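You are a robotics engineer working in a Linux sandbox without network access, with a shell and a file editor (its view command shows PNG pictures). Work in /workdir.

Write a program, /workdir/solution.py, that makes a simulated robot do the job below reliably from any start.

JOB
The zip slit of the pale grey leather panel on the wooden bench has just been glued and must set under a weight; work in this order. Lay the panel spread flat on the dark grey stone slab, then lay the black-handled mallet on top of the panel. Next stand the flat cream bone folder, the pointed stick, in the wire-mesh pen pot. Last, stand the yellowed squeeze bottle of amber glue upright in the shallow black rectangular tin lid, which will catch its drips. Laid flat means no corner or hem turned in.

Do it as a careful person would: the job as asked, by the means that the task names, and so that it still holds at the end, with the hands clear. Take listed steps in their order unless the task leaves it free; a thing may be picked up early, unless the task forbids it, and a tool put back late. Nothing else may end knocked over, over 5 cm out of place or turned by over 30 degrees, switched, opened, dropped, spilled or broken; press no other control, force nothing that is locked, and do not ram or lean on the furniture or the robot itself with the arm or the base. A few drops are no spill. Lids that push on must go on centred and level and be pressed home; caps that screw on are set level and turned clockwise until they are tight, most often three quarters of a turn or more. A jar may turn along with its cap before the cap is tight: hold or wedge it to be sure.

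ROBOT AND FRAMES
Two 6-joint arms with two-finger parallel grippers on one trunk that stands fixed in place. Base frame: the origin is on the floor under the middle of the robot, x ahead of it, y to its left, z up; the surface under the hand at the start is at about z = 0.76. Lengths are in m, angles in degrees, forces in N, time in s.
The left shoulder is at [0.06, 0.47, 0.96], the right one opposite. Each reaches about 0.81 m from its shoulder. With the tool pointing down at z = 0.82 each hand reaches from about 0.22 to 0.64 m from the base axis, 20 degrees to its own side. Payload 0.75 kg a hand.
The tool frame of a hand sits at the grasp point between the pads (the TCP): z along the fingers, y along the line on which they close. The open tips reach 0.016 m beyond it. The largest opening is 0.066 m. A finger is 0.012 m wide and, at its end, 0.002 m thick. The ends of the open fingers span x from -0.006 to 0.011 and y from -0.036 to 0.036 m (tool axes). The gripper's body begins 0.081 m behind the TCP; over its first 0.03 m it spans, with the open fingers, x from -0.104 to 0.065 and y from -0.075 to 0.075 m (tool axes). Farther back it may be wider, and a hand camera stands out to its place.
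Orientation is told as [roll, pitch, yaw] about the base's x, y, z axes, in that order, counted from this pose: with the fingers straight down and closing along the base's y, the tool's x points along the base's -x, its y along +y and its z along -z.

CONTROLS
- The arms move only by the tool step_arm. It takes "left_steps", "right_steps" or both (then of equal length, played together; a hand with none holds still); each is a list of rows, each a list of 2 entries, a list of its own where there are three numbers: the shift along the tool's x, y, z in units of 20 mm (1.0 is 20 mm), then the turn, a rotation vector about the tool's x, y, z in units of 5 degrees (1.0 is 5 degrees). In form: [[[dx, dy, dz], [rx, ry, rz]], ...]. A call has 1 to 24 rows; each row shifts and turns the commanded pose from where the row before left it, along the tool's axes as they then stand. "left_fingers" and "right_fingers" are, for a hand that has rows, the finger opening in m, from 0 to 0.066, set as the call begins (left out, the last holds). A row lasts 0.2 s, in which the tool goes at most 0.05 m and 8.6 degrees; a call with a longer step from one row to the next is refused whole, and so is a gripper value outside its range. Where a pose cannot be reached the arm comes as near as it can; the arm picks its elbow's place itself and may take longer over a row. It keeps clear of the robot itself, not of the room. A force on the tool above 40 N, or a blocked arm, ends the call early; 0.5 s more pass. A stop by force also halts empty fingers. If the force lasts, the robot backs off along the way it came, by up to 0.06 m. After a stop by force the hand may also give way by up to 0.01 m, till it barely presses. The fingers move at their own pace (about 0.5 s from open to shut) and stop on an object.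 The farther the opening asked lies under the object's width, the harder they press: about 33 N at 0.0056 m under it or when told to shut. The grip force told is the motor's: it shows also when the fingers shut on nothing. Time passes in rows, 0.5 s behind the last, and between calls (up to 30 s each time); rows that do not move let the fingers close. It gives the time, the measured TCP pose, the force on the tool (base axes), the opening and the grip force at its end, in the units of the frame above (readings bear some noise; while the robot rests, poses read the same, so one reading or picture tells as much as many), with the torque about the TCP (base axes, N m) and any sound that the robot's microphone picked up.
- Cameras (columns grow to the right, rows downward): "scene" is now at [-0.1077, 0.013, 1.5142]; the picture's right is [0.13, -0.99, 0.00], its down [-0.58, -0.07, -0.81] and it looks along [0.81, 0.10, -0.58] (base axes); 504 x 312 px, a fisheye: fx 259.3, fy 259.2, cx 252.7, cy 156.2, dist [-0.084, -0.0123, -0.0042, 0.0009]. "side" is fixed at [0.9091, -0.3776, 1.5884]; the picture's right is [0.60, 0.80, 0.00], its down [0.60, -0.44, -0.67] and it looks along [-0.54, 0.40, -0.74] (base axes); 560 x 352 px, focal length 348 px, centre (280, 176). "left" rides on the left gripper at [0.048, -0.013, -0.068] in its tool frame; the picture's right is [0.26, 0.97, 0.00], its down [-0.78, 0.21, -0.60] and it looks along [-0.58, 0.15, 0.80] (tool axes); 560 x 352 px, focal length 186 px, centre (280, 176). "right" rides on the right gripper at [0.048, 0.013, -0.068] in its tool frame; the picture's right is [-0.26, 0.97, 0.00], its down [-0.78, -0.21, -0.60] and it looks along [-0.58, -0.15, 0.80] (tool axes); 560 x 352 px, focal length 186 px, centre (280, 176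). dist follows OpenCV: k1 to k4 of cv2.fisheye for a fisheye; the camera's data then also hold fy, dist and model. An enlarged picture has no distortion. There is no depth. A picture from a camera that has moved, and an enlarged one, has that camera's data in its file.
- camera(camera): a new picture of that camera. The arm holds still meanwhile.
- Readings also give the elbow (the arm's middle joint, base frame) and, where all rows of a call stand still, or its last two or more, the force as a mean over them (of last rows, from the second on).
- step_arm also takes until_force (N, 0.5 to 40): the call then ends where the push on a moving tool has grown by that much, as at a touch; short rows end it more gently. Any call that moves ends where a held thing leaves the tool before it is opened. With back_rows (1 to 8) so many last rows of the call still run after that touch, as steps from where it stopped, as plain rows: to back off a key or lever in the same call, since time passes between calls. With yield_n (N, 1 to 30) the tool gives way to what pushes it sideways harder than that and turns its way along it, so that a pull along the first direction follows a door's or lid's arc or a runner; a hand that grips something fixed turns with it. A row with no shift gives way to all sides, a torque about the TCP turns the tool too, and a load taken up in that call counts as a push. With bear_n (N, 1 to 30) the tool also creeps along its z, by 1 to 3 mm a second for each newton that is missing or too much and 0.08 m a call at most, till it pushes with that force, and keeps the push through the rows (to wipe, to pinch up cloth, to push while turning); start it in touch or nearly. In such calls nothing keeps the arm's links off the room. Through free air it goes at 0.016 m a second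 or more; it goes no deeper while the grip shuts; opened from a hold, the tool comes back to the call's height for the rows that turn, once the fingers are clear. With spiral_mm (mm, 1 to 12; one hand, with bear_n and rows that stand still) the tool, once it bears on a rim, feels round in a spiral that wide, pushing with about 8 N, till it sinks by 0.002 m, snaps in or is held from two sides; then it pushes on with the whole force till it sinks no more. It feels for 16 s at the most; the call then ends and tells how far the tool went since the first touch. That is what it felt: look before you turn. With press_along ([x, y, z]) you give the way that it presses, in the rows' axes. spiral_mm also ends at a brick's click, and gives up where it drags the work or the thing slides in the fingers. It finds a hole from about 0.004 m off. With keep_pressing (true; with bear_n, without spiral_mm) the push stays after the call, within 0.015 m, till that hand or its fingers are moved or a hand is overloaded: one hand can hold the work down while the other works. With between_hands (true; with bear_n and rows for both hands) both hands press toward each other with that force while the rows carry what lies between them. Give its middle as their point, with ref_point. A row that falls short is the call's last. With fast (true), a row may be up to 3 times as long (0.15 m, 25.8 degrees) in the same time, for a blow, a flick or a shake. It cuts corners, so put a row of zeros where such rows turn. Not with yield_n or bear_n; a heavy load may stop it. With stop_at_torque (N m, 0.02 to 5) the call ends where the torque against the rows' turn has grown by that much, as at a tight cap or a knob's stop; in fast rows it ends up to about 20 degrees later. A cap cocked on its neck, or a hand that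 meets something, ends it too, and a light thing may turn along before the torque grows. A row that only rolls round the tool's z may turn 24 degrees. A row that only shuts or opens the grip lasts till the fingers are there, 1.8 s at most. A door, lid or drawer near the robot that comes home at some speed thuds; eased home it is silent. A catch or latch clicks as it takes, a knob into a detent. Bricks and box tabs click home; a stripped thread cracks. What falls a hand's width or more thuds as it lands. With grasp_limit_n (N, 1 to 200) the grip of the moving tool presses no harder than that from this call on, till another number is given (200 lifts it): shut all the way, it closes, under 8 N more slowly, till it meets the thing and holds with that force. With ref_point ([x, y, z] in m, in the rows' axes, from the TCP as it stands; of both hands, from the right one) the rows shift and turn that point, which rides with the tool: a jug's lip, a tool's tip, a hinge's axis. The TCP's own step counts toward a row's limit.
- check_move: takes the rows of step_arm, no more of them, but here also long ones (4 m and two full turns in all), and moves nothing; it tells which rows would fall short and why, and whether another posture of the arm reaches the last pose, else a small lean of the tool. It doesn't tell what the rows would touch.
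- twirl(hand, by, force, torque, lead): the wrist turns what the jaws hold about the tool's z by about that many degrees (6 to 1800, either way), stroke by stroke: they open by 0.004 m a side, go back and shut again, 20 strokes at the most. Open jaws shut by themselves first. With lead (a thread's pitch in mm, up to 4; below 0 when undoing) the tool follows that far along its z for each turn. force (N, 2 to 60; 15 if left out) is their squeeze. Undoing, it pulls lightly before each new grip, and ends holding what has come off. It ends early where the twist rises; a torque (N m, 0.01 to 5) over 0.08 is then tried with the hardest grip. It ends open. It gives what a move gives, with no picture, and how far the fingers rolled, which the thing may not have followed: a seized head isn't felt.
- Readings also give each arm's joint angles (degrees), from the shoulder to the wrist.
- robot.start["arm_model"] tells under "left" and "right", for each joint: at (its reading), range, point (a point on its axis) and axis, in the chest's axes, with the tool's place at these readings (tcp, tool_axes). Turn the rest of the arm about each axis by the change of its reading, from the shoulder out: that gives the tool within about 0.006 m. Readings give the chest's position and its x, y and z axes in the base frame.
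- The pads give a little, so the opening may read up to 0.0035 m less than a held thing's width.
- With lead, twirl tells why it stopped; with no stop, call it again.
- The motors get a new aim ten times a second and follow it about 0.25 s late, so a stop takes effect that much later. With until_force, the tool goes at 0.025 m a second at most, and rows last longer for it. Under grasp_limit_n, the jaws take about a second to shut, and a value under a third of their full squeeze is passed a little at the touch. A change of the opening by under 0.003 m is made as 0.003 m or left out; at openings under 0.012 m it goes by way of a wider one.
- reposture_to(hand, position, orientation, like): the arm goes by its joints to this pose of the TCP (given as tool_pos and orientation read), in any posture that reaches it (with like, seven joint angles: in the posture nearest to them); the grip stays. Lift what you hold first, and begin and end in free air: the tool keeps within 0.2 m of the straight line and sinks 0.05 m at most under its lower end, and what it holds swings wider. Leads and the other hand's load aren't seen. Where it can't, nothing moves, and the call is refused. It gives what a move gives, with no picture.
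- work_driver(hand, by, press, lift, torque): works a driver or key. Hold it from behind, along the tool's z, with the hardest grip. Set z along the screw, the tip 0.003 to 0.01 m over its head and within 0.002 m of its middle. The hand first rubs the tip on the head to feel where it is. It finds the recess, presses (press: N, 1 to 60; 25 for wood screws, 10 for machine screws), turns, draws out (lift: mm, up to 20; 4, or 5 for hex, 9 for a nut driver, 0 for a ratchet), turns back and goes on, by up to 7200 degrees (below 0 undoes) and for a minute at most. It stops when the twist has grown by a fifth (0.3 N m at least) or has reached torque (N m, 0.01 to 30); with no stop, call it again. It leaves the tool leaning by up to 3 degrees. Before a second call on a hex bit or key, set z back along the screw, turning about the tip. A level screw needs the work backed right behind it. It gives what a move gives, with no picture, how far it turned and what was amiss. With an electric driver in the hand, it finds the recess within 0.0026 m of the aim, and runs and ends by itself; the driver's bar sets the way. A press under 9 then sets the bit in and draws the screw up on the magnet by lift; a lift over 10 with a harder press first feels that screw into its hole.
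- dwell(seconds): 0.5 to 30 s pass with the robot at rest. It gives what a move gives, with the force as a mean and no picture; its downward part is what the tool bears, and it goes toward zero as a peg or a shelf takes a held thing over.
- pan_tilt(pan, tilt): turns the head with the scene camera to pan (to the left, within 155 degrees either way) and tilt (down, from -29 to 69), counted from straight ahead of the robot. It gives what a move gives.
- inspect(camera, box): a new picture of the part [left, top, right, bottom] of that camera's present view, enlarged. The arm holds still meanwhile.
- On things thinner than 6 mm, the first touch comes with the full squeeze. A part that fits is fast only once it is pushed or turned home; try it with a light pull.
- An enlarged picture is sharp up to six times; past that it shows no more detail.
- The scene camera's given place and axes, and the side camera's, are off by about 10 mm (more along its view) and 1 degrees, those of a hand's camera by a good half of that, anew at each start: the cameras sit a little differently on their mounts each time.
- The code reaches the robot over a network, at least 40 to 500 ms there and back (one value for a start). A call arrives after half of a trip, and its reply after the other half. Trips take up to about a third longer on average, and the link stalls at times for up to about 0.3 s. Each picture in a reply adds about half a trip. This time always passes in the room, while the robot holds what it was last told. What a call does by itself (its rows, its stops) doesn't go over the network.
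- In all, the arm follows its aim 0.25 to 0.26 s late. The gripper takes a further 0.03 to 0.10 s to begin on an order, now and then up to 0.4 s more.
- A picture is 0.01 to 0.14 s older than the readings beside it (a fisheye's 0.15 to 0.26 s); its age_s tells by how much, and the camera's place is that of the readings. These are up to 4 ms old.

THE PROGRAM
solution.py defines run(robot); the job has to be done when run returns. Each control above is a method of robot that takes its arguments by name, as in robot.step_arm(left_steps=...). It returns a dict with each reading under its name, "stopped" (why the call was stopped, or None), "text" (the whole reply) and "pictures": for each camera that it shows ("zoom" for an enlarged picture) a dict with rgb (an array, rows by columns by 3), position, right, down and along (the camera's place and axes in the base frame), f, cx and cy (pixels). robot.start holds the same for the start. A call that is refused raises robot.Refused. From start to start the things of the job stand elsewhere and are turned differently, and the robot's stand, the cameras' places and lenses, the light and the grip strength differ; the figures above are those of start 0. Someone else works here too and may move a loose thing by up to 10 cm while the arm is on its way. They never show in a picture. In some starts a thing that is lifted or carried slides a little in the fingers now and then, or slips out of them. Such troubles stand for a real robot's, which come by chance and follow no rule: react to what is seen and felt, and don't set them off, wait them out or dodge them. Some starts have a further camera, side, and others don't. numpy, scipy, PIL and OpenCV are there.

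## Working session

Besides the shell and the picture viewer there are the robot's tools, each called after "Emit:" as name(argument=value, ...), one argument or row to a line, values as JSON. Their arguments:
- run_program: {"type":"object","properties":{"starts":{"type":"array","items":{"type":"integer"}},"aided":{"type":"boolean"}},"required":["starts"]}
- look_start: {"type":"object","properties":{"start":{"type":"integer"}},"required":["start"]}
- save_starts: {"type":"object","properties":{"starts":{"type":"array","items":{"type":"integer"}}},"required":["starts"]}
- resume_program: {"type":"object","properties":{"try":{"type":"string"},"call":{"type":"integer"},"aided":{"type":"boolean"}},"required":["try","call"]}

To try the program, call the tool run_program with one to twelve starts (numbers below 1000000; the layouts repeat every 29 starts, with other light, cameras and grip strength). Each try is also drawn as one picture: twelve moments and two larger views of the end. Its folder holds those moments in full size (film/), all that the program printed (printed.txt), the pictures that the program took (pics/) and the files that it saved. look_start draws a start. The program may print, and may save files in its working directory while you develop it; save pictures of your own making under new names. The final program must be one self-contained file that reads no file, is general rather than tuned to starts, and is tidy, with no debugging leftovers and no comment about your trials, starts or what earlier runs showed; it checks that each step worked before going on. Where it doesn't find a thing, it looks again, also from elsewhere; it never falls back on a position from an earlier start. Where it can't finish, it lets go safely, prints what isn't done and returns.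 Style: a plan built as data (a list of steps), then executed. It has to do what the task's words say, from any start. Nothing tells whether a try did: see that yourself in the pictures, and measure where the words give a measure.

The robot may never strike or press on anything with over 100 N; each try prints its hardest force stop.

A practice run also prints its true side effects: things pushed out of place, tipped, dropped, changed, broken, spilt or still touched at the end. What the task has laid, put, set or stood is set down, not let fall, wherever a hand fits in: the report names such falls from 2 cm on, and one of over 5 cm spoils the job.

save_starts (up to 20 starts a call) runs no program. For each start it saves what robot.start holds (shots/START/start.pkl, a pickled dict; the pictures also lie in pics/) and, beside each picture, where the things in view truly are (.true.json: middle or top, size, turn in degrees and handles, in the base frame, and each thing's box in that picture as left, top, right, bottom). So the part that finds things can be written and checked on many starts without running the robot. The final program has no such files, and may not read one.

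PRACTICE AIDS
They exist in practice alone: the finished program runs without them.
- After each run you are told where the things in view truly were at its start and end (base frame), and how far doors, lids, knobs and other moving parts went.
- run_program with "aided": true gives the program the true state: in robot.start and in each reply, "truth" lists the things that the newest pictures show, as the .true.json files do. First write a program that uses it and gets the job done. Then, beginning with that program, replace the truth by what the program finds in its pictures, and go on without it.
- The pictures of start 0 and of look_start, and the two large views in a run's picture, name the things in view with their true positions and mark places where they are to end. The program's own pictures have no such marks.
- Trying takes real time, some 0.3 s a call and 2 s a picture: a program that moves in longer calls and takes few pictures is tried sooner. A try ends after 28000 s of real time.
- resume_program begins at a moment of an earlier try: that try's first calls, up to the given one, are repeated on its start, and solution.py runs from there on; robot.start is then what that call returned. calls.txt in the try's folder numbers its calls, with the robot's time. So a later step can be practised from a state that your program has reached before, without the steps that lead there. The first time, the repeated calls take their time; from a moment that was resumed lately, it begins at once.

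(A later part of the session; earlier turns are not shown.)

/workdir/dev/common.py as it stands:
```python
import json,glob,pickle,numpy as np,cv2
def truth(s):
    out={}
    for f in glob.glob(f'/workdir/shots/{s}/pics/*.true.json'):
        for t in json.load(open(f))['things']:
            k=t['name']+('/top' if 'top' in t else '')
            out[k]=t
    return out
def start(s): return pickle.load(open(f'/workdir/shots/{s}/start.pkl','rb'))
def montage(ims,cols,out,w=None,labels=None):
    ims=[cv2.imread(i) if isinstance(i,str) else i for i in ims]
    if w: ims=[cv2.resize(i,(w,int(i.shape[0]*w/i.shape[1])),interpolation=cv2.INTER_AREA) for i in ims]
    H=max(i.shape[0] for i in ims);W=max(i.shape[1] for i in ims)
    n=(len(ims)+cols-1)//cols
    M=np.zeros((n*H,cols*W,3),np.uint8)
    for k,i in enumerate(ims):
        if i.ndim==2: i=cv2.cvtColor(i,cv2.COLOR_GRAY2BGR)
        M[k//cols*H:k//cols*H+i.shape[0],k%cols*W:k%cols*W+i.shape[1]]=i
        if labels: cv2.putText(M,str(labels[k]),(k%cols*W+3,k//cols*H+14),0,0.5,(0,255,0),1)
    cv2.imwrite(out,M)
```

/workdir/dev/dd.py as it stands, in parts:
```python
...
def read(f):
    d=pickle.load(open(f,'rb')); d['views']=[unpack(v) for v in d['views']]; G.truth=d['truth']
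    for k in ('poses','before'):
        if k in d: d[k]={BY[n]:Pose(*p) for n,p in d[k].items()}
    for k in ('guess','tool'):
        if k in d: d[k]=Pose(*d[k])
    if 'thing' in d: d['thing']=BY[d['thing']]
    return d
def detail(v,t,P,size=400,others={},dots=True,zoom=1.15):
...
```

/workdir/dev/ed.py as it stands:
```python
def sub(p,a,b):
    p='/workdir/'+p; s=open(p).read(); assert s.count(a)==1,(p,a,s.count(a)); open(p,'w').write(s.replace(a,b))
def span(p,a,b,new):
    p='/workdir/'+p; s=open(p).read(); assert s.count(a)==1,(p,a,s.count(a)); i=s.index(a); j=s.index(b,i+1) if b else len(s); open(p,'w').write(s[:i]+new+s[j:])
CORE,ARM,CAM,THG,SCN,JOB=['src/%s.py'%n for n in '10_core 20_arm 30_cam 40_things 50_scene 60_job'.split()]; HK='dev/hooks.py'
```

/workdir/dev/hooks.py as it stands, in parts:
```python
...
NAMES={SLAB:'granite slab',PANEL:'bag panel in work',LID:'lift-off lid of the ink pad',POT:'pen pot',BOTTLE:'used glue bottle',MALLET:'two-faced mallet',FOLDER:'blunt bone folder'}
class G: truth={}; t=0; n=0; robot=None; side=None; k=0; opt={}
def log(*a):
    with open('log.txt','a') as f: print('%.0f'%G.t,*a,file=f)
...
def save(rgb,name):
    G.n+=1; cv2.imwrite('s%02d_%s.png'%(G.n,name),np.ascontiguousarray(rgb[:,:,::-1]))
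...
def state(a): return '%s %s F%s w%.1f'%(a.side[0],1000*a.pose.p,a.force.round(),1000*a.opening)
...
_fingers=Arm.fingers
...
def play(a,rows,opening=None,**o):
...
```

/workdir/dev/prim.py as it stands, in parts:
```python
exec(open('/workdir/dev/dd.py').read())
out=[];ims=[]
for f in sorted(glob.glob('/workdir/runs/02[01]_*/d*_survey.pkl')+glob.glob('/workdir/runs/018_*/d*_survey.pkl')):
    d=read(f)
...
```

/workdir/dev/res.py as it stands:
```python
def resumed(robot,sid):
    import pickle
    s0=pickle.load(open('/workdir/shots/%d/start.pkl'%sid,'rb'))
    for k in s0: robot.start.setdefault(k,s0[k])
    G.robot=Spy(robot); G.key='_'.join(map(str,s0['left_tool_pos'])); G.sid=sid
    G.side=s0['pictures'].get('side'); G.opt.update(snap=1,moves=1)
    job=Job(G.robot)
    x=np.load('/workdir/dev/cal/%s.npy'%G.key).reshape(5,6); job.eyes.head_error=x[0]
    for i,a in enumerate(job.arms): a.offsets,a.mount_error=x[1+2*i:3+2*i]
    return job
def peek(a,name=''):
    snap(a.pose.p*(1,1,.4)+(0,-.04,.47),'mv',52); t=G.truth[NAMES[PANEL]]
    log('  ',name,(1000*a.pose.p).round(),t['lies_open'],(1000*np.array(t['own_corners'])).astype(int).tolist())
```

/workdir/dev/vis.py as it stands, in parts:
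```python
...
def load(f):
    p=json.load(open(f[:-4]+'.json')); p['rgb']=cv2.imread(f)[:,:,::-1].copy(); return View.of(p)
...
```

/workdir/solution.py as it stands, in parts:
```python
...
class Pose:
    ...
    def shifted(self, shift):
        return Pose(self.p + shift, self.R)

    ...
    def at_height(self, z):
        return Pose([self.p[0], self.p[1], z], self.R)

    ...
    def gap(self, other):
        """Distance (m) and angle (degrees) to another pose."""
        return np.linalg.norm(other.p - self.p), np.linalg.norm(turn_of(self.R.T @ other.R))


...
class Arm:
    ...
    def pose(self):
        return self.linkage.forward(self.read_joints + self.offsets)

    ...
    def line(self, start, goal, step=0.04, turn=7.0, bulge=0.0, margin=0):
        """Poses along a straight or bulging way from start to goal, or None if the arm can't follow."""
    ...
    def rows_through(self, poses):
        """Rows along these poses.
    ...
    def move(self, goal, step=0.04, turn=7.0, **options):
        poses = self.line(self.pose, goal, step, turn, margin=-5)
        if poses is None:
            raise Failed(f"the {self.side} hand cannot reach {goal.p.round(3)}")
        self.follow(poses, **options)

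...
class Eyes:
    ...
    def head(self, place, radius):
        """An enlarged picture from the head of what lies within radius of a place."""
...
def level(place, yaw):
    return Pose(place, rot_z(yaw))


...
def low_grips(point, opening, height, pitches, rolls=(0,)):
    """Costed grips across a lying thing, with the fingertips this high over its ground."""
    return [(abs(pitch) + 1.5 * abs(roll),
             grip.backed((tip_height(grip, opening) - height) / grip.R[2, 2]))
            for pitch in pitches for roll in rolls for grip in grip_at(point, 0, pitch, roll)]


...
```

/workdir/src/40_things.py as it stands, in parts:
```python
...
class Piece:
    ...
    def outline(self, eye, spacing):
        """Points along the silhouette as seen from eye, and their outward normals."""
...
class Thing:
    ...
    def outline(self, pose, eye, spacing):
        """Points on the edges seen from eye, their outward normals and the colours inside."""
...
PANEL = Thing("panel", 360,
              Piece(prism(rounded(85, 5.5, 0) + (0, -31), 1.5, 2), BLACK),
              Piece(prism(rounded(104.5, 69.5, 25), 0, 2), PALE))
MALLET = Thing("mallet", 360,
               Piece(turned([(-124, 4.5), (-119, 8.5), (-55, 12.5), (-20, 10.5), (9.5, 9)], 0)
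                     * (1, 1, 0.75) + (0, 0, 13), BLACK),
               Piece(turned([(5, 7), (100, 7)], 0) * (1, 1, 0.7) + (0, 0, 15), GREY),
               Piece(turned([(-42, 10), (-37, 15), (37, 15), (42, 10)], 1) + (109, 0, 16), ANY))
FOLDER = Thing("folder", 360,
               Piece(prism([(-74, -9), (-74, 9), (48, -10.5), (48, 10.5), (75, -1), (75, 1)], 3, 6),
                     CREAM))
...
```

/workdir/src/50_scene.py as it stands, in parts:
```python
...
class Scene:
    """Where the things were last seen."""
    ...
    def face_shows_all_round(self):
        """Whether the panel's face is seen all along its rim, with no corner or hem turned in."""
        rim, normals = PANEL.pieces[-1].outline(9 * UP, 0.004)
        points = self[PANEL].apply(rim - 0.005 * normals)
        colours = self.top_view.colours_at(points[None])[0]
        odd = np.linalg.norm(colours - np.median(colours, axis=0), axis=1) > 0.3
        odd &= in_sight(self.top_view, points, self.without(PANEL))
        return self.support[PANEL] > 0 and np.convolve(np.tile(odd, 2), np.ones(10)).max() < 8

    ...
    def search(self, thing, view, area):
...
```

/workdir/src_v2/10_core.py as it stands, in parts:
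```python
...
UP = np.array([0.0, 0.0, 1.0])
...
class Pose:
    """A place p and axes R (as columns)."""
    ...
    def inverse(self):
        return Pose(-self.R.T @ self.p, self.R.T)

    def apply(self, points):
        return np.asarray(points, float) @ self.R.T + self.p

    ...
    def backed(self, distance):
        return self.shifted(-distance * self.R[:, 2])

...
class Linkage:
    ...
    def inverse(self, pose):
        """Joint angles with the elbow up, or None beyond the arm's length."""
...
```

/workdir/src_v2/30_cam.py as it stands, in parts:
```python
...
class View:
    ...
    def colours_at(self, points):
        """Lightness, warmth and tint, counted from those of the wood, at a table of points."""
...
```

View /workdir/dev/v.png

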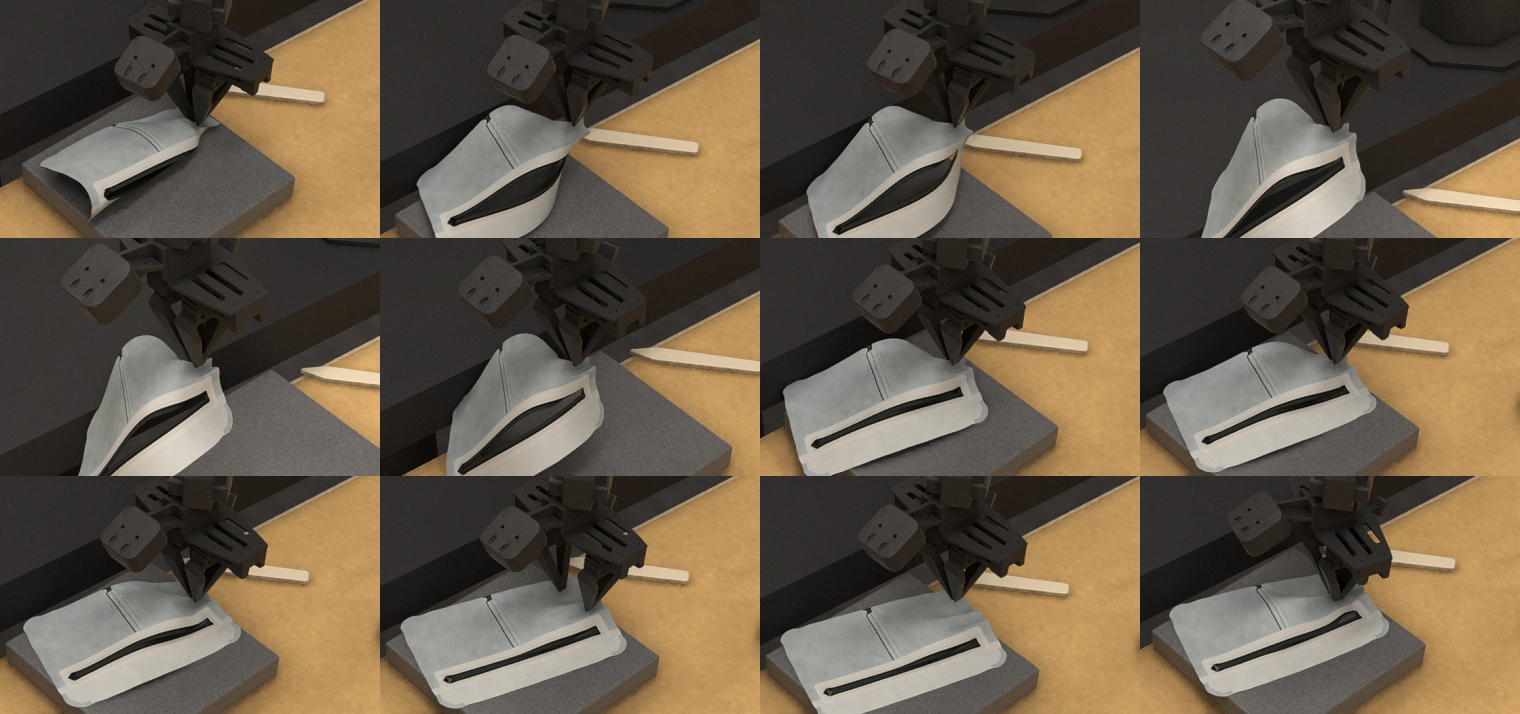

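```bash
cd /workdir && python - <<'E'
exec(open('dev/ed.py').read())
sub(SCN,'rim - 0.005 * normals','rim - 0.012 * normals')
exec(open('dev/dd.py').read())
for f in ['runs/027_start0/d014_survey.pkl','runs/027_start0/d023_survey.pkl','runs/021_start0/d007_survey.pkl']:
    d=read(f); s=Scene([],None); s.poses=d['poses']; v=d['views'][0]
    for ins in (.005,.009,.012):
        rim,n=PANEL.pieces[-1].outline(9*UP,.004); pts=s[PANEL].apply(rim-ins*n); c=v.colours_at(pts[None])[0]
        odd=np.linalg.norm(c-np.median(c,axis=0),axis=1)>.3; print(ins,''.join('#' if o else '.' for o in odd))
E
grep -v "   mv\|grain" runs/021_start12/log.txt | sed -n '/STEP stand the bone/,$p' | grep "folder\|pot\|survey\|STEP" | cut -c1-150 | tail -12
sed -n '/STEP lay the mallet/,/STEP ->/p' runs/021_start6/log.txt | grep -A3 "fingers.*w[0-9]*\.[0-9] -> .* w[0-9]\{1,2\}\.[0-9]$" | cut -c1-150 | head -50
```

```text
0.005 ..............................................................................................................#..............#########.............................
0.009 .............................................................................................................##....................................................
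0.012 .............................................................................................................#.....................................................
0.005 ..............................................................................................................#.................####...............................
0.009 .............................................................................................................##....................................................
0.012 ...................................................................................................................................................................
0.005 #########..................########################################........................................................................................########
0.009 #########.....................#.##################################..........................................................................................#######
0.012 #########.....................#..#################################..........................................................................................#######
218 STEP stand the glue bottle in the tin lid
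237   fit#77 folder 1 held 0.61 [497. 193. 832.] 76 err [ 8.7 -1.8 -2.8] 1.1 tilt 71/72
237   fit#78 folder 1  0.84 [543. 222. 760.] -8 err [ 53.6  23.8 -72.5] 7.0 tilt 0/72
237   fit#79 folder 1  0.74 [567. 208. 760.] -165 err [ 78.   10.  -72.5] 29.6 tilt 0/72
237 survey d31 missing [] cpu 1
258   fit#87 folder 1  0.72 [563. 206. 760.] -164 err [ 74.3   7.7 -72.5] 31.2 tilt 0/72
258 survey d33 missing [] cpu 1
277   fit#98 folder 1 held 0.71 [563. 206. 760.] -164 err [ 74.3   7.7 -72.5] 31.2 tilt 0/72
277 survey d39 missing [] cpu 1
298   fit#107 folder 1  0.77 [560. 205. 760.] -164 err [ 70.9   6.9 -72.5] 31.2 tilt 0/72
298 survey d42 missing [] cpu 1
298 STEP -> True
157   fingers r [ 560.  -164.6  779.6] F[-18. -10.   4.] w30.2 -> r [ 561.5 -163.8  779.7] F[3. 2. 7.] w13.7
158    mv 4 r [ 557.6 -165.6  806.6] F[-1. -1. -8.] w14.8 off [-2.4 -1.1 -3.1] 0.6 e63
159    ! stopped in row 1 (right hand): the held thing left the tool; the commanded pose is now the measured one
159    mv 1 r [ 558.9 -164.6  809.2] F[3. 2. 0.] w0.0 off [-1.1 -0.  -0.6] 0.3 e63
--
187   fingers r [ 554.9 -170.   777.5] F[14.  5.  8.] w30.2 -> r [ 554.5 -170.1  777.5] F[15.  5.  8.] w12.2
190    ! stopped in row 4 (right hand): the held thing left the tool; the commanded pose is now the measured one
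190    mv 4 r [ 554.6 -168.   808.3] F[2. 1. 1.] w0.0 off [-1.   0.6 -0. ] 0.4 e55
202    mv 17 r [ 245.4 -499.3 1050. ] F[10.  0.  3.] w0.0 off [-4.6  0.7 -0. ] 1.2 e122
--
222   fingers r [ 553.9 -170.2  781.5] F[-11.  -6.   3.] w29.9 -> r [ 554.1 -169.9  781.4] F[-12.  -6.   4.] w13.7
223    mv 4 r [ 545.8 -174.8  798.4] F[  1.   2. -12.] w13.7 off [-5.  -2.7 -9.9] 1.3 e59
224    mv 2 r [ 552.2 -171.2  816.3] F[-0.  1. -8.] w1.1 off [1.4 0.8 8. ] 0.6 e58
225    ! stopped in row 1 (right hand): the held thing left the tool; the commanded pose is now the measured one
--
239   fingers r [ 543.3 -175.8  778. ] F[-19.  -9.   3.] w29.9 -> r [ 543.6 -175.8  778. ] F[-14.  -8.   4.] w13.0
241    mv 4 r [ 541.9 -178.1  797.1] F[  3.   2. -12.] w12.6 off [ -3.8  -2.2 -11.2] 1.0 e62
242    mv 2 r [ 546.1 -175.4  808.9] F[  1.   0. -11.] w12.6 off [0.4 0.5 0.6] 0.2 e60
242   fit#69 mallet 2 held 0.78 [ 538. -229.  790.] 83 err [-5.7  3.8 -3. ] 0.5 tilt 1/2
--
260   fingers r [333.1  35.2 809.5] F[4. 7. 6.] w10.1 -> r [333.9  35.8 810.1] F[6. 7. 2.] w30.2
261    mv 4 r [322.3  15.3 847.6] F[ 8. 16. -6.] w30.2 off [-3.3 -2.  -6. ] 1.3 e84
266    mv 18 r [ 247.7 -504.1 1050.9] F[-6.  3. -8.] w30.2 off [-2.3 -4.1  0.9] 2.4 e121
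266   fit#80 slab 1  0.78 [341.  33. 760.] 0 err [-8.7  3.2  0.3] 0.4 tilt 0/0
```

```bash
cd /workdir && sed -i 's/rim - 0.012 \* normals/rim - 0.01 * normals/' src/50_scene.py && cat > dev/mstat.py <<'E'
exec(open('/workdir/dev/dd.py').read())
import re
for r in sorted(sum([glob.glob('/workdir/runs/'+a) for a in sys.argv[1:]],[])):
    fs=sorted(glob.glob(r+'/d*.pkl')); last=None
    L=open(r+'/log.txt').read()
    if 'STEP lay the mallet' not in L: continue
    L=L[L.index('STEP lay the mallet'):]; L=L[:L.index('STEP ->')]
    sh=[m for m in re.findall(r'-> [lr] \[ *\S+ +\S+ +(\S+) *\] F\[.*?\] w(\S+)',L) if float(m[1])<16 and float(m[0])<795]
    k=0; sq=0
    for f in fs:
        d=pickle.load(open(f,'rb'))
        if d.get('thing')=='mallet' and d['opening']>0.02: last=d; continue
        if last is None: continue
        ok=d.get('thing')=='mallet'
        M=Pose(*last['guess']); T=Pose(*last['tool']); g=(M.inverse()*T.backed(-0.032)); G.truth=last['truth']
        print(r[14:],'OK  ' if ok else 'SLIP','roll %3.0f pitch %3.0f'%(np.degrees(np.arctan2(g.R[1,2],-g.R[2,2])),np.degrees(np.arcsin(g.R[0,2]))),sh[k] if k<len(sh) else None,'sq',d.get('squeeze'),d.get('opening'),'tilt',d['truth'][NAMES[MALLET]]['tilt'])
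        k+=1; last=None
E
python dev/mstat.py '014*' '018*' '020*' '021*'; python - <<'E'
exec(open('dev/dd.py').read())
ims=[]
for n in (28,31):
  for f in glob.glob('runs/021_start12/d0%d_survey.pkl'%n)+glob.glob('runs/021_start12/d026_survey.pkl')*(n==28):
    d=read(f); P=d['before'][FOLDER] if n==31 else d['poses'][FOLDER]
    ims+= [detail(d['views'][0],FOLDER,P,others=d['poses'],zoom=1.3,dots=k) for k in (0,1)]
montage(ims,4,'dev/v.png')
E
```

```text
014_start14 OK   roll -40 pitch  11 ('784.1', '13.4') sq 31.9 0.0134 tilt 2
014_start14 OK   roll -40 pitch  10 ('785.', '13.4') sq 32.4 0.0134 tilt 2
014_start14 OK   roll -24 pitch  10 ('783.', '13.4') sq 32.3 0.0134 tilt 2
014_start17 OK   roll -16 pitch -40 ('783.5', '13.7') sq 22.7 0.0137 tilt 2
014_start17 OK   roll  -0 pitch  -0 None sq 22.5 0.0112 tilt 2
014_start25 OK   roll -40 pitch  -0 ('784.4', '13.3') sq 33.0 0.0133 tilt 3
014_start4 OK   roll -32 pitch -20 ('784.7', '13.5') sq 32.7 0.0135 tilt 1
014_start4 SLIP roll -25 pitch -10 ('783.9', '13.5') sq None None tilt 2
014_start4 OK   roll -16 pitch -10 ('781.9', '13.2') sq 32.9 0.0132 tilt 1
018_start0 OK   roll   0 pitch -41 ('780.4', '13.2') sq 33.8 0.0132 tilt 4
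018_start13 OK   roll  16 pitch -20 ('783.8', '13.3') sq 33.0 0.0133 tilt 10
018_start14 OK   roll -40 pitch  10 ('785.1', '13.4') sq 31.8 0.0134 tilt 2
018_start2 SLIP roll  -8 pitch -21 ('781.4', '13.6') sq None None tilt 2
018_start2 OK   roll  -8 pitch -20 ('782.4', '13.6') sq 29.4 0.0136 tilt 1
018_start21 OK   roll -16 pitch -40 ('782.5', '13.3') sq 31.1 0.0133 tilt 28
018_start8 SLIP roll -40 pitch -30 ('785.8', '12.9') sq None None tilt 2
018_start8 SLIP roll -40 pitch -30 ('785.8', '13.2') sq None None tilt 2
018_start8 SLIP roll -40 pitch -20 ('785.', '13.7') sq None None tilt 2
018_start8 OK   roll -32 pitch -10 ('785.1', '13.4') sq 20.3 0.0134 tilt 2
020_start13 OK   roll  16 pitch -20 ('777.5', '13.3') sq 33.5 0.0133 tilt 1
020_start13 OK   roll   1 pitch -30 ('779.4', '13.3') sq 32.8 0.0133 tilt 1
020_start21 SLIP roll -16 pitch -40 ('781.', '13.3') sq None None tilt 2
020_start21 OK   roll  -0 pitch -21 ('776.6', '12.9') sq 31.2 0.0129 tilt 14
020_start8 OK   roll -40 pitch   0 ('780.1', '13.7') sq 19.8 0.0137 tilt 2
020_start8 OK   roll   0 pitch -10 ('775.2', '12.9') sq 19.7 0.0115 tilt 16
021_start1 OK   roll  -0 pitch -30 ('778.8', '13.1') sq 32.8 0.013 tilt 1
021_start10 OK   roll  -0 pitch  10 ('779.1', '13.4') sq 27.8 0.0133 tilt 1
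021_start11 OK   roll -32 pitch  -0 ('781.4', '13.3') sq 32.5 0.0133 tilt 2
021_start12 OK   roll -16 pitch -31 ('781.6', '13.1') sq 33.1 0.0131 tilt 3
021_start15 OK   roll   0 pitch   1 ('779.8', '13.3') sq 32.8 0.0133 tilt 2
021_start2 OK   roll  -8 pitch -20 ('779.7', '13.6') sq 29.0 0.0136 tilt 0
021_start3 OK   roll -17 pitch  10 ('781.9', '13.4') sq 31.9 0.0132 tilt 3
021_start5 OK   roll   0 pitch -21 ('778.9', '13.5') sq 21.9 0.0135 tilt 0
021_start6 SLIP roll  -8 pitch  10 ('779.7', '13.7') sq None None tilt 2
021_start6 SLIP roll  -0 pitch  10 ('777.5', '12.2') sq None None tilt 2
021_start6 SLIP roll  -0 pitch  10 ('781.4', '13.7') sq None None tilt 2
021_start6 OK   roll   0 pitch  10 ('778.', '13.0') sq 21.0 0.0126 tilt 2
021_start7 OK   roll  -0 pitch -40 ('778.4', '13.5') sq 24.9 0.0133 tilt 19
021_start9 OK   roll -16 pitch -20 ('781.6', '13.4') sq 29.8 0.0134 tilt 1
```

View /workdir/dev/v.png

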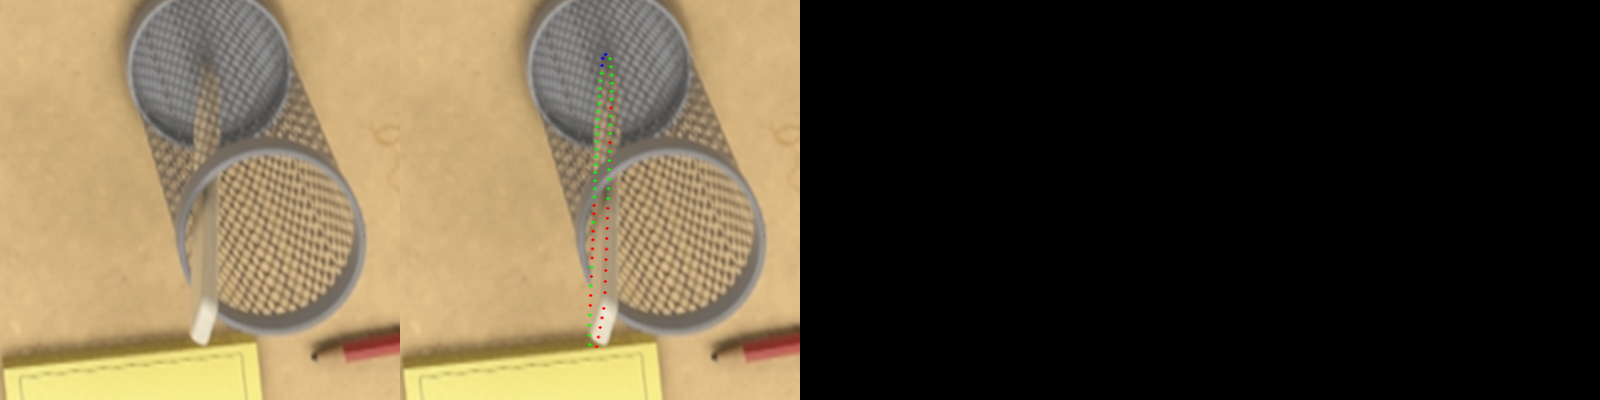

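```bash
cd /workdir && awk '$2>152 && $2<162 || $2>184 && $2<191 || $2>220 && $2<226' runs/021_start6/calls.txt | tr '\n' ';'; cat > dev/t3.py <<'E'
def run(robot):
    job=resumed(robot,6); a=job.arms[1]; P=a.pose; G.opt['moves']=0
    def pk(n):
        save(G.robot.inspect(camera=a.side,box=[170,90,400,234])['pictures']['zoom']['rgb'],'h'); save(job.eyes.head(a.pose.p,0.1).rgb,'z')
        t=G.truth[NAMES[MALLET]]; log(n,state(a),a.squeeze,t['centre'],t['yaw'],t['tilt'])
    pk(0)
    for h in (.008,.016,.024,.032,.04):
        a.play(a.rows_through(a.line(a.pose,P.shifted(h*UP),.008))); pk(h)
E
cat src/*.py dev/hooks.py dev/res.py dev/t3.py > solution.py
```

```text
134 152.5 s step_arm;135 153.8 s step_arm;136 155.0 s step_arm;137 156.8 s step_arm;138 158.2 s step_arm;139 159.3 s step_arm;163 184.3 s step_arm;164 185.5 s step_arm;165 187.3 s step_arm;166 189.5 s step_arm;193 221.5 s step_arm;194 222.9 s step_arm;195 223.9 s step_arm;196 225.0 s step_arm;197 225.1 s inspect;198 225.3 s inspect;199 225.4 s inspect;200 225.6 s inspect;201 225.7 s inspect;202 225.9 s inspect;
```

Emit:
resume_program(
  try="021_start6",
  call=165,
  aided=true,
)

```text
start 6: the program ran to its end; ended at 198 s after 20 calls; force stops 0; side effects: none; picture: runs/028_start6/film.png
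truly, at the start (base frame, m): bag panel in work middle [0.28, -0.217, 0.761], its own corners [[0.191, -0.134, 0.761], [0.222, -0.323, 0.762], [0.353, -0.302, 0.761], [0.322, -0.113, 0.761]], 100% lying open; granite slab top [0.35, 0.03, 0.789], turned -90.0 degrees; two-faced mallet middle [0.557, -0.223, 0.772], turned -10.0 degrees; blunt bone folder middle [0.242, 0.221, 0.763], turned -126.0 degrees; pen pot top [0.409, 0.304, 0.764], turned 48.0 degrees; used glue bottle middle [0.611, 0.035, 0.819], turned -136.0 degrees; ink pad lid top [0.404, -0.212, 0.764], turned 94.0 degrees; pen pot middle [0.409, 0.304, 0.809], turned 48.0 degrees; granite slab middle [0.35, 0.03, 0.775], turned -90.0 degrees; nozzle cap of the used glue bottle middle [0.611, 0.035, 0.898], turned -136.0 degrees; lift-off lid of the ink pad middle [0.404, -0.212, 0.765], turned 94.0 degrees; pad of work tickets middle [0.63, 0.285, 0.763], turned -84.0 degrees; pencil middle [0.58, 0.46, 0.764], turned -80.0 degrees; rubber stamp middle [0.67, 0.46, 0.799], turned -85.0 degrees
truly, at the end (base frame, m): bag panel in work middle [0.351, 0.03, 0.791], its own corners [[0.279, 0.126, 0.791], [0.276, -0.065, 0.791], [0.409, -0.066, 0.791], [0.408, 0.126, 0.791]], 100% lying open; granite slab top [0.35, 0.03, 0.789], turned -90.0 degrees; two-faced mallet middle [0.553, -0.23, 0.772], turned -5.0 degrees; blunt bone folder middle [0.242, 0.221, 0.763], turned -126.0 degrees; pen pot top [0.409, 0.304, 0.764], turned 48.0 degrees; used glue bottle middle [0.611, 0.035, 0.819], turned -136.0 degrees; ink pad lid top [0.404, -0.212, 0.764], turned 94.0 degrees; lift-off lid of the ink pad middle [0.404, -0.212, 0.765], turned 94.0 degrees; nozzle cap of the used glue bottle middle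 [0.611, 0.035, 0.898], turned -136.0 degrees; granite slab middle [0.35, 0.03, 0.775], turned -90.0 degrees; pen pot middle [0.409, 0.304, 0.809], turned 48.0 degrees; pencil middle [0.58, 0.46, 0.764], turned -80.0 degrees
```

```bash
cd /workdir && cat runs/028_start6/log.txt | cut -c1-150 | head -40; python - <<'E'
exec(open('dev/common.py').read())
montage(sorted(glob.glob('runs/028_start6/s*_h.png'))[:6],3,'dev/v.png',w=480)
E
```

```text
190 0 r [ 554.5 -170.   777.2] F[16.  6.  9.] w12.2 20.9 [0.552, -0.227, 0.773] -9.0 2
191 0.008 r [ 551.3 -171.4  777.6] F[ 2.  1. -6.] w11.2 21.1 [0.548, -0.228, 0.776] -9.0 1
192 0.016 r [ 549.7 -172.2  778.3] F[ 11.   5. -12.] w11.2 20.5 [0.547, -0.229, 0.776] -9.0 1
195    ! stopped in row 3 (right hand): the held thing left the tool; the commanded pose is now the measured one
195 0.024 r [ 555.  -167.2  806.8] F[4. 3. 1.] w0.0 15.1 [0.553, -0.23, 0.772] -5.0 2
196 0.032 r [ 554.2 -169.4  807.9] F[-1.  1. -7.] w0.0 15.1 [0.553, -0.23, 0.772] -5.0 2
197 0.04 r [ 553.7 -170.2  814.6] F[ 5.  3. -8.] w0.0 15.0 [0.553, -0.23, 0.772] -5.0 2
```

View /workdir/dev/v.png

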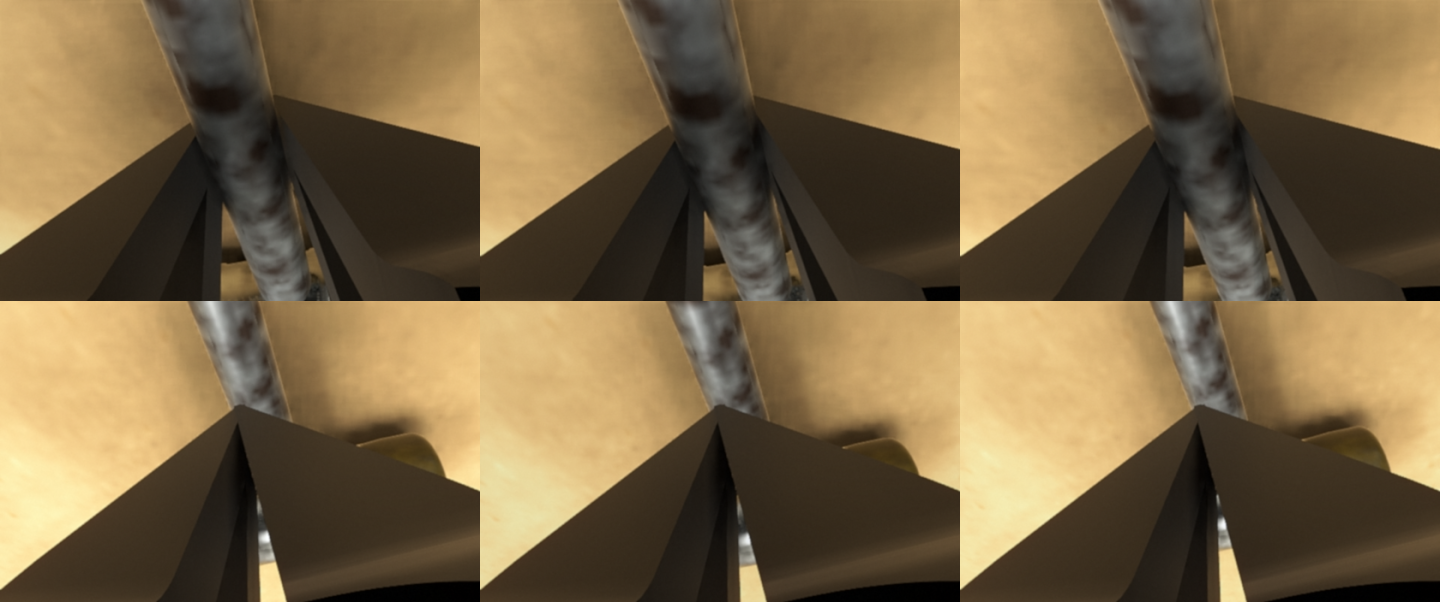

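```bash
cd /workdir && cat > dev/t3.py <<'E'
def run(robot):
    job=resumed(robot,6); a=job.arms[1]; G.opt['moves']=0; G.opt['snap']=0
    def M():
        G.robot.camera(camera=a.side); t=G.truth[NAMES[MALLET]]; return t,level(t['centre'],t['yaw']+90).at_height(.76)
    a.move(a.pose.shifted(.04*UP))
    for x,h,step in [(55,2,.008),(62,2,.008),(48,2,.008),(68,2,.008),(55,7,.008),(62,7,.008),(55,2,.003),(62,2,.003),(55,4.5,.008),(62,4.5,.008),(55,10,.008),(55,2,.008),(58,2,.008),(58,7,.008)]:
        t,P=M(); g=min((P*g for _,g in low_grips([x/1000,0,.015],.019,h/1000,[10])),key=lambda g:g.gap(a.pose)[1])
        a.move(g.backed(.032),opening=.03); a.move(g.backed(.012),step=.012); a.move(g.backed(.004),step=.004); a.move(g,step=.002)
        _fingers(a,0.); t,P=M(); s='x%d h%.1f st%.3f | at %s w%.1f'%(x,h,step,1000*P.inverse().apply(a.pose.p),1000*a.opening)
        try:
            for hh in (.03,.03,.06,.03):
                a.move(g.shifted(hh*UP),step=step); t,P=M(); s+=' | z%d w%.1f tl%d dz%d'%(1000*a.pose.p[2],1000*a.opening,t['tilt'],1000*(t['centre'][2]-a.pose.p[2]))
            for hh in (.012,.004,-.001): a.move(g.shifted(hh*UP),step=.005)
        except Failed as e: s+=' SLIP at %d'%(1000*a.pose.p[2])
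        _fingers(a,.03); a.move(g.backed(.04)); log(s)
E
cat src/*.py dev/hooks.py dev/res.py dev/t3.py > solution.py
```

```text
(no output)
```

Emit:
resume_program(
  try="021_start6",
  call=163,
  aided=true,
)

```text
start 6: the program crashed; ended at 370 s after 171 calls; force stops 1, the hardest at 40 N; side effects: none; picture: runs/029_start6/film.png
truly, at the start (base frame, m): bag panel in work middle [0.28, -0.217, 0.761], its own corners [[0.191, -0.134, 0.761], [0.222, -0.323, 0.762], [0.353, -0.302, 0.761], [0.322, -0.113, 0.761]], 100% lying open; granite slab top [0.35, 0.03, 0.789], turned -90.0 degrees; two-faced mallet middle [0.557, -0.223, 0.772], turned -10.0 degrees; blunt bone folder middle [0.242, 0.221, 0.763], turned -126.0 degrees; pen pot top [0.409, 0.304, 0.764], turned 48.0 degrees; used glue bottle middle [0.611, 0.035, 0.819], turned -136.0 degrees; ink pad lid top [0.404, -0.212, 0.764], turned 94.0 degrees; pen pot middle [0.409, 0.304, 0.809], turned 48.0 degrees; granite slab middle [0.35, 0.03, 0.775], turned -90.0 degrees; nozzle cap of the used glue bottle middle [0.611, 0.035, 0.898], turned -136.0 degrees; lift-off lid of the ink pad middle [0.404, -0.212, 0.765], turned 94.0 degrees; pad of work tickets middle [0.63, 0.285, 0.763], turned -84.0 degrees; pencil middle [0.58, 0.46, 0.764], turned -80.0 degrees; rubber stamp middle [0.67, 0.46, 0.799], turned -85.0 degrees
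truly, at the end (base frame, m): bag panel in work middle [0.351, 0.03, 0.791], its own corners [[0.279, 0.126, 0.791], [0.276, -0.065, 0.791], [0.409, -0.066, 0.791], [0.408, 0.126, 0.791]], 100% lying open; granite slab top [0.35, 0.03, 0.789], turned -90.0 degrees; two-faced mallet middle [0.604, -0.244, 0.772], turned -8.0 degrees; blunt bone folder middle [0.242, 0.221, 0.763], turned -126.0 degrees; pen pot top [0.409, 0.304, 0.764], turned 48.0 degrees; used glue bottle middle [0.611, 0.035, 0.819], turned -136.0 degrees; ink pad lid top [0.404, -0.212, 0.764], turned 94.0 degrees; lift-off lid of the ink pad middle [0.404, -0.212, 0.765], turned 94.0 degrees; nozzle cap of the used glue bottle middle [0.611, 0.035, 0.898], turned -136.0 degrees; granite slab middle [0.35, 0.03, 0.775], turned -90.0 degrees; pen pot middle [0.409, 0.304, 0.809], turned 48.0 degrees; pencil middle [0.58, 0.46, 0.764], turned -80.0 degrees
Traceback (most recent call last):
  File "solution.py", line 1790, in run
    a.move(g.backed(.032),opening=.03); a.move(g.backed(.012),step=.012); a.move(g.backed(.004),step=.004); a.move(g,step=.002)
                                                                                                            ~~~~~~^^^^^^^^^^^^^
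  File "solution.py", line 340, in move
    raise Failed(f"the {self.side} hand cannot reach {goal.p.round(3)}")
<run_path>.Failed: the right hand cannot reach [ 0.6 -0.2  0.8]
```

```bash
cd /workdir && cat runs/029_start6/log.txt | cut -c1-190 | grep -v '!'
```

```text
200 x55 h2.0 st0.008 | at [52.8  6.1 17.3] w12.2 SLIP at 806
212 x62 h2.0 st0.008 | at [62.7  5.5 21.4] w13.7 | z798 w13.7 tl2 dz-6 SLIP at 818
232 x48 h2.0 st0.008 | at [47.   5.  17.3] w13.0 | z798 w11.5 tl19 dz13 | z803 w11.2 tl24 dz17 | z845 w11.2 tl29 dz21 | z808 w11.2 tl30 dz22
253 x68 h2.0 st0.008 | at [68.6  5.2 17.3] w11.9 | z803 w11.5 tl2 dz-4 | z805 w11.5 tl2 dz-4 | z841 w11.5 tl3 dz-5 | z808 w11.2 tl4 dz-5
273 x55 h7.0 st0.008 | at [55.   5.  23.9] w13.7 | z801 w13.7 tl2 dz-10 | z814 w13.7 tl2 dz-12 | z846 w13.7 tl2 dz-12 | z811 w13.7 tl2 dz-11
292 x62 h7.0 st0.008 | at [62.9  5.6 26. ] w13.7 | z801 w13.7 tl2 dz-13 | z818 w13.7 tl2 dz-14 | z842 w13.7 tl2 dz-14 | z811 w13.7 tl2 dz-12
315 x55 h2.0 st0.003 | at [56.6  5.3 20.8] w13.7 | z801 w13.3 tl5 dz-2 | z808 w13.7 tl8 dz0 | z834 w13.7 tl11 dz3 | z811 w13.7 tl13 dz4
341 x62 h2.0 st0.003 | at [64.2  5.8 21. ] w13.7 | z798 w13.7 tl2 dz-6 | z808 w13.7 tl1 dz-7 | z839 w13.7 tl4 dz-4 | z807 w13.7 tl5 dz-4
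363 x55 h4.5 st0.008 | at [53.2  5.3 17.5] w12.6 | z804 w11.2 tl9 dz7 | z810 w11.2 tl9 dz7 | z832 w11.2 tl10 dz7 | z804 w11.2 tl11 dz7
```

```bash
cd /workdir && python - <<'E'
import re,glob,numpy as np
res={}
for f in sorted(glob.glob('runs/021*/log.txt')):
    step='';prev=''
    for l in open(f):
        if 'STEP' in l and '->' not in l: step=l.split()[4]
        if 'fingers' in l and ' mv ' in prev:
            w=re.findall(r'w(\d+\.\d)',l); k=(step,'shut' if float(w[1])<float(w[0]) else 'open')
            res.setdefault(k,[]).append(' '.join(re.search(r'off \[(.*?)\]',prev)[1].split())+' '+prev.split()[-1])
        prev=l
for k,v in res.items():
    if k[0]!='panel': print(k,' | '.join(v))
E
```

```text
('mallet', 'shut') -0.5 -0. 0.4 e57 | 1. 1.1 1.1 e53 | 0. 0.9 -1. e62 | 0.4 0.4 0.4 e61 | 1.6 1.9 1. e55 | 1.8 1. 2.2 e64 | 0.3 0.4 -0.3 e55 | 2.9 0.6 1.4 e57 | 1.4 -0. 0.4 e55 | 0.1 -0.1 -0.2 e63 | -0.7 -1.5 -0.8 e57 | 3. 1.9 3.2 e58 | -2.4 0. -0.3 e62 | 1.1 -0.8 0.7 e53 | 0.9 -0.1 0.8 e54
('mallet', 'open') 0.4 -0.9 0.8 e94 | 1.6 0.2 2.3 e62 | 0.6 -0.3 1.1 e70 | 2.1 1.7 4.4 e70 | 0.2 1.4 2. e71 | -1.2 -1.7 0.6 e63 | -0. 0.2 1. e73 | -0.3 0.1 1.1 e70 | 0.2 0.5 2.8 e83 | 0.9 0.1 2.1 e80 | -3.8 -0.5 0.9 e72 | 1.7 2.8 2.2 e52
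('bone', 'shut') 0.2 -0.7 0.7 e95 | -0.1 0.3 1. e127 | -0.2 -0.8 0.3 e115 | 0.3 -1.9 1. e75 | 1.4 -0.6 0.6 e119 | 1.5 0.4 -0.8 e116 | 0.5 -0.6 0.4 e122 | 1.1 -1.2 2. e119 | -0.2 0.2 -0.2 e135 | 1.1 -0.7 0.5 e130 | -0.3 -0.2 -0.4 e131
('bone', 'open') -0.3 -1.1 0.8 e98 | -0.8 -0.1 0.7 e123 | -1.6 -2. 0.4 e109 | -2.7 0.3 -1. e77 | -0.5 -0.8 1.8 e110 | -1.3 -0.4 -1.2 e95 | 0.3 -0.2 1. e118 | 1. -0.5 1.6 e96 | -0.5 -0.3 0.1 e134 | 0.2 -0.3 1.2 e102 | -0.5 -0.7 -0.6 e81
('glue', 'shut') 0.6 -0.7 -0.5 e52 | 0. -0.4 0.1 e69 | 1.7 0.8 1.9 e60 | -0.1 1.1 0.4 e55 | 0.5 3.1 -0.2 e58 | 0. 0.5 0.4 e69 | -0.1 -0.6 0.5 e52 | -1.5 -0.5 -1.9 e56 | -0.2 -0.6 0.4 e101 | 0.7 0.2 -0.5 e66 | -0.7 -0.1 -0.6 e74 | 0.9 0.1 0.7 e64 | -0. -0.7 0.9 e71 | -0.4 0.3 -0.4 e73 | -0. -1.2 -0.4 e64 | 0.5 -0.2 0.6 e64
('glue', 'open') -0.6 -1.7 1.5 e77 | 0.3 -0. 2.5 e71 | -0. 1.8 1.5 e126 | 0.8 -0.2 1.4 e73 | -1.9 -1.2 2.5 e55 | 1.1 -2. 2.6 e78 | 0.8 -0.8 3.6 e106 | 0.1 -1.8 3.2 e104 | -0.9 0. 0.6 e41 | 0.3 -0.2 3.3 e53 | 0.2 -0.5 0.5 e88 | 0.2 -2.2 2.7 e52 | -0.1 -0.7 2.8 e53 | 0.3 -1. 3.5 e82 | 0.7 -0.2 2.7 e107
```

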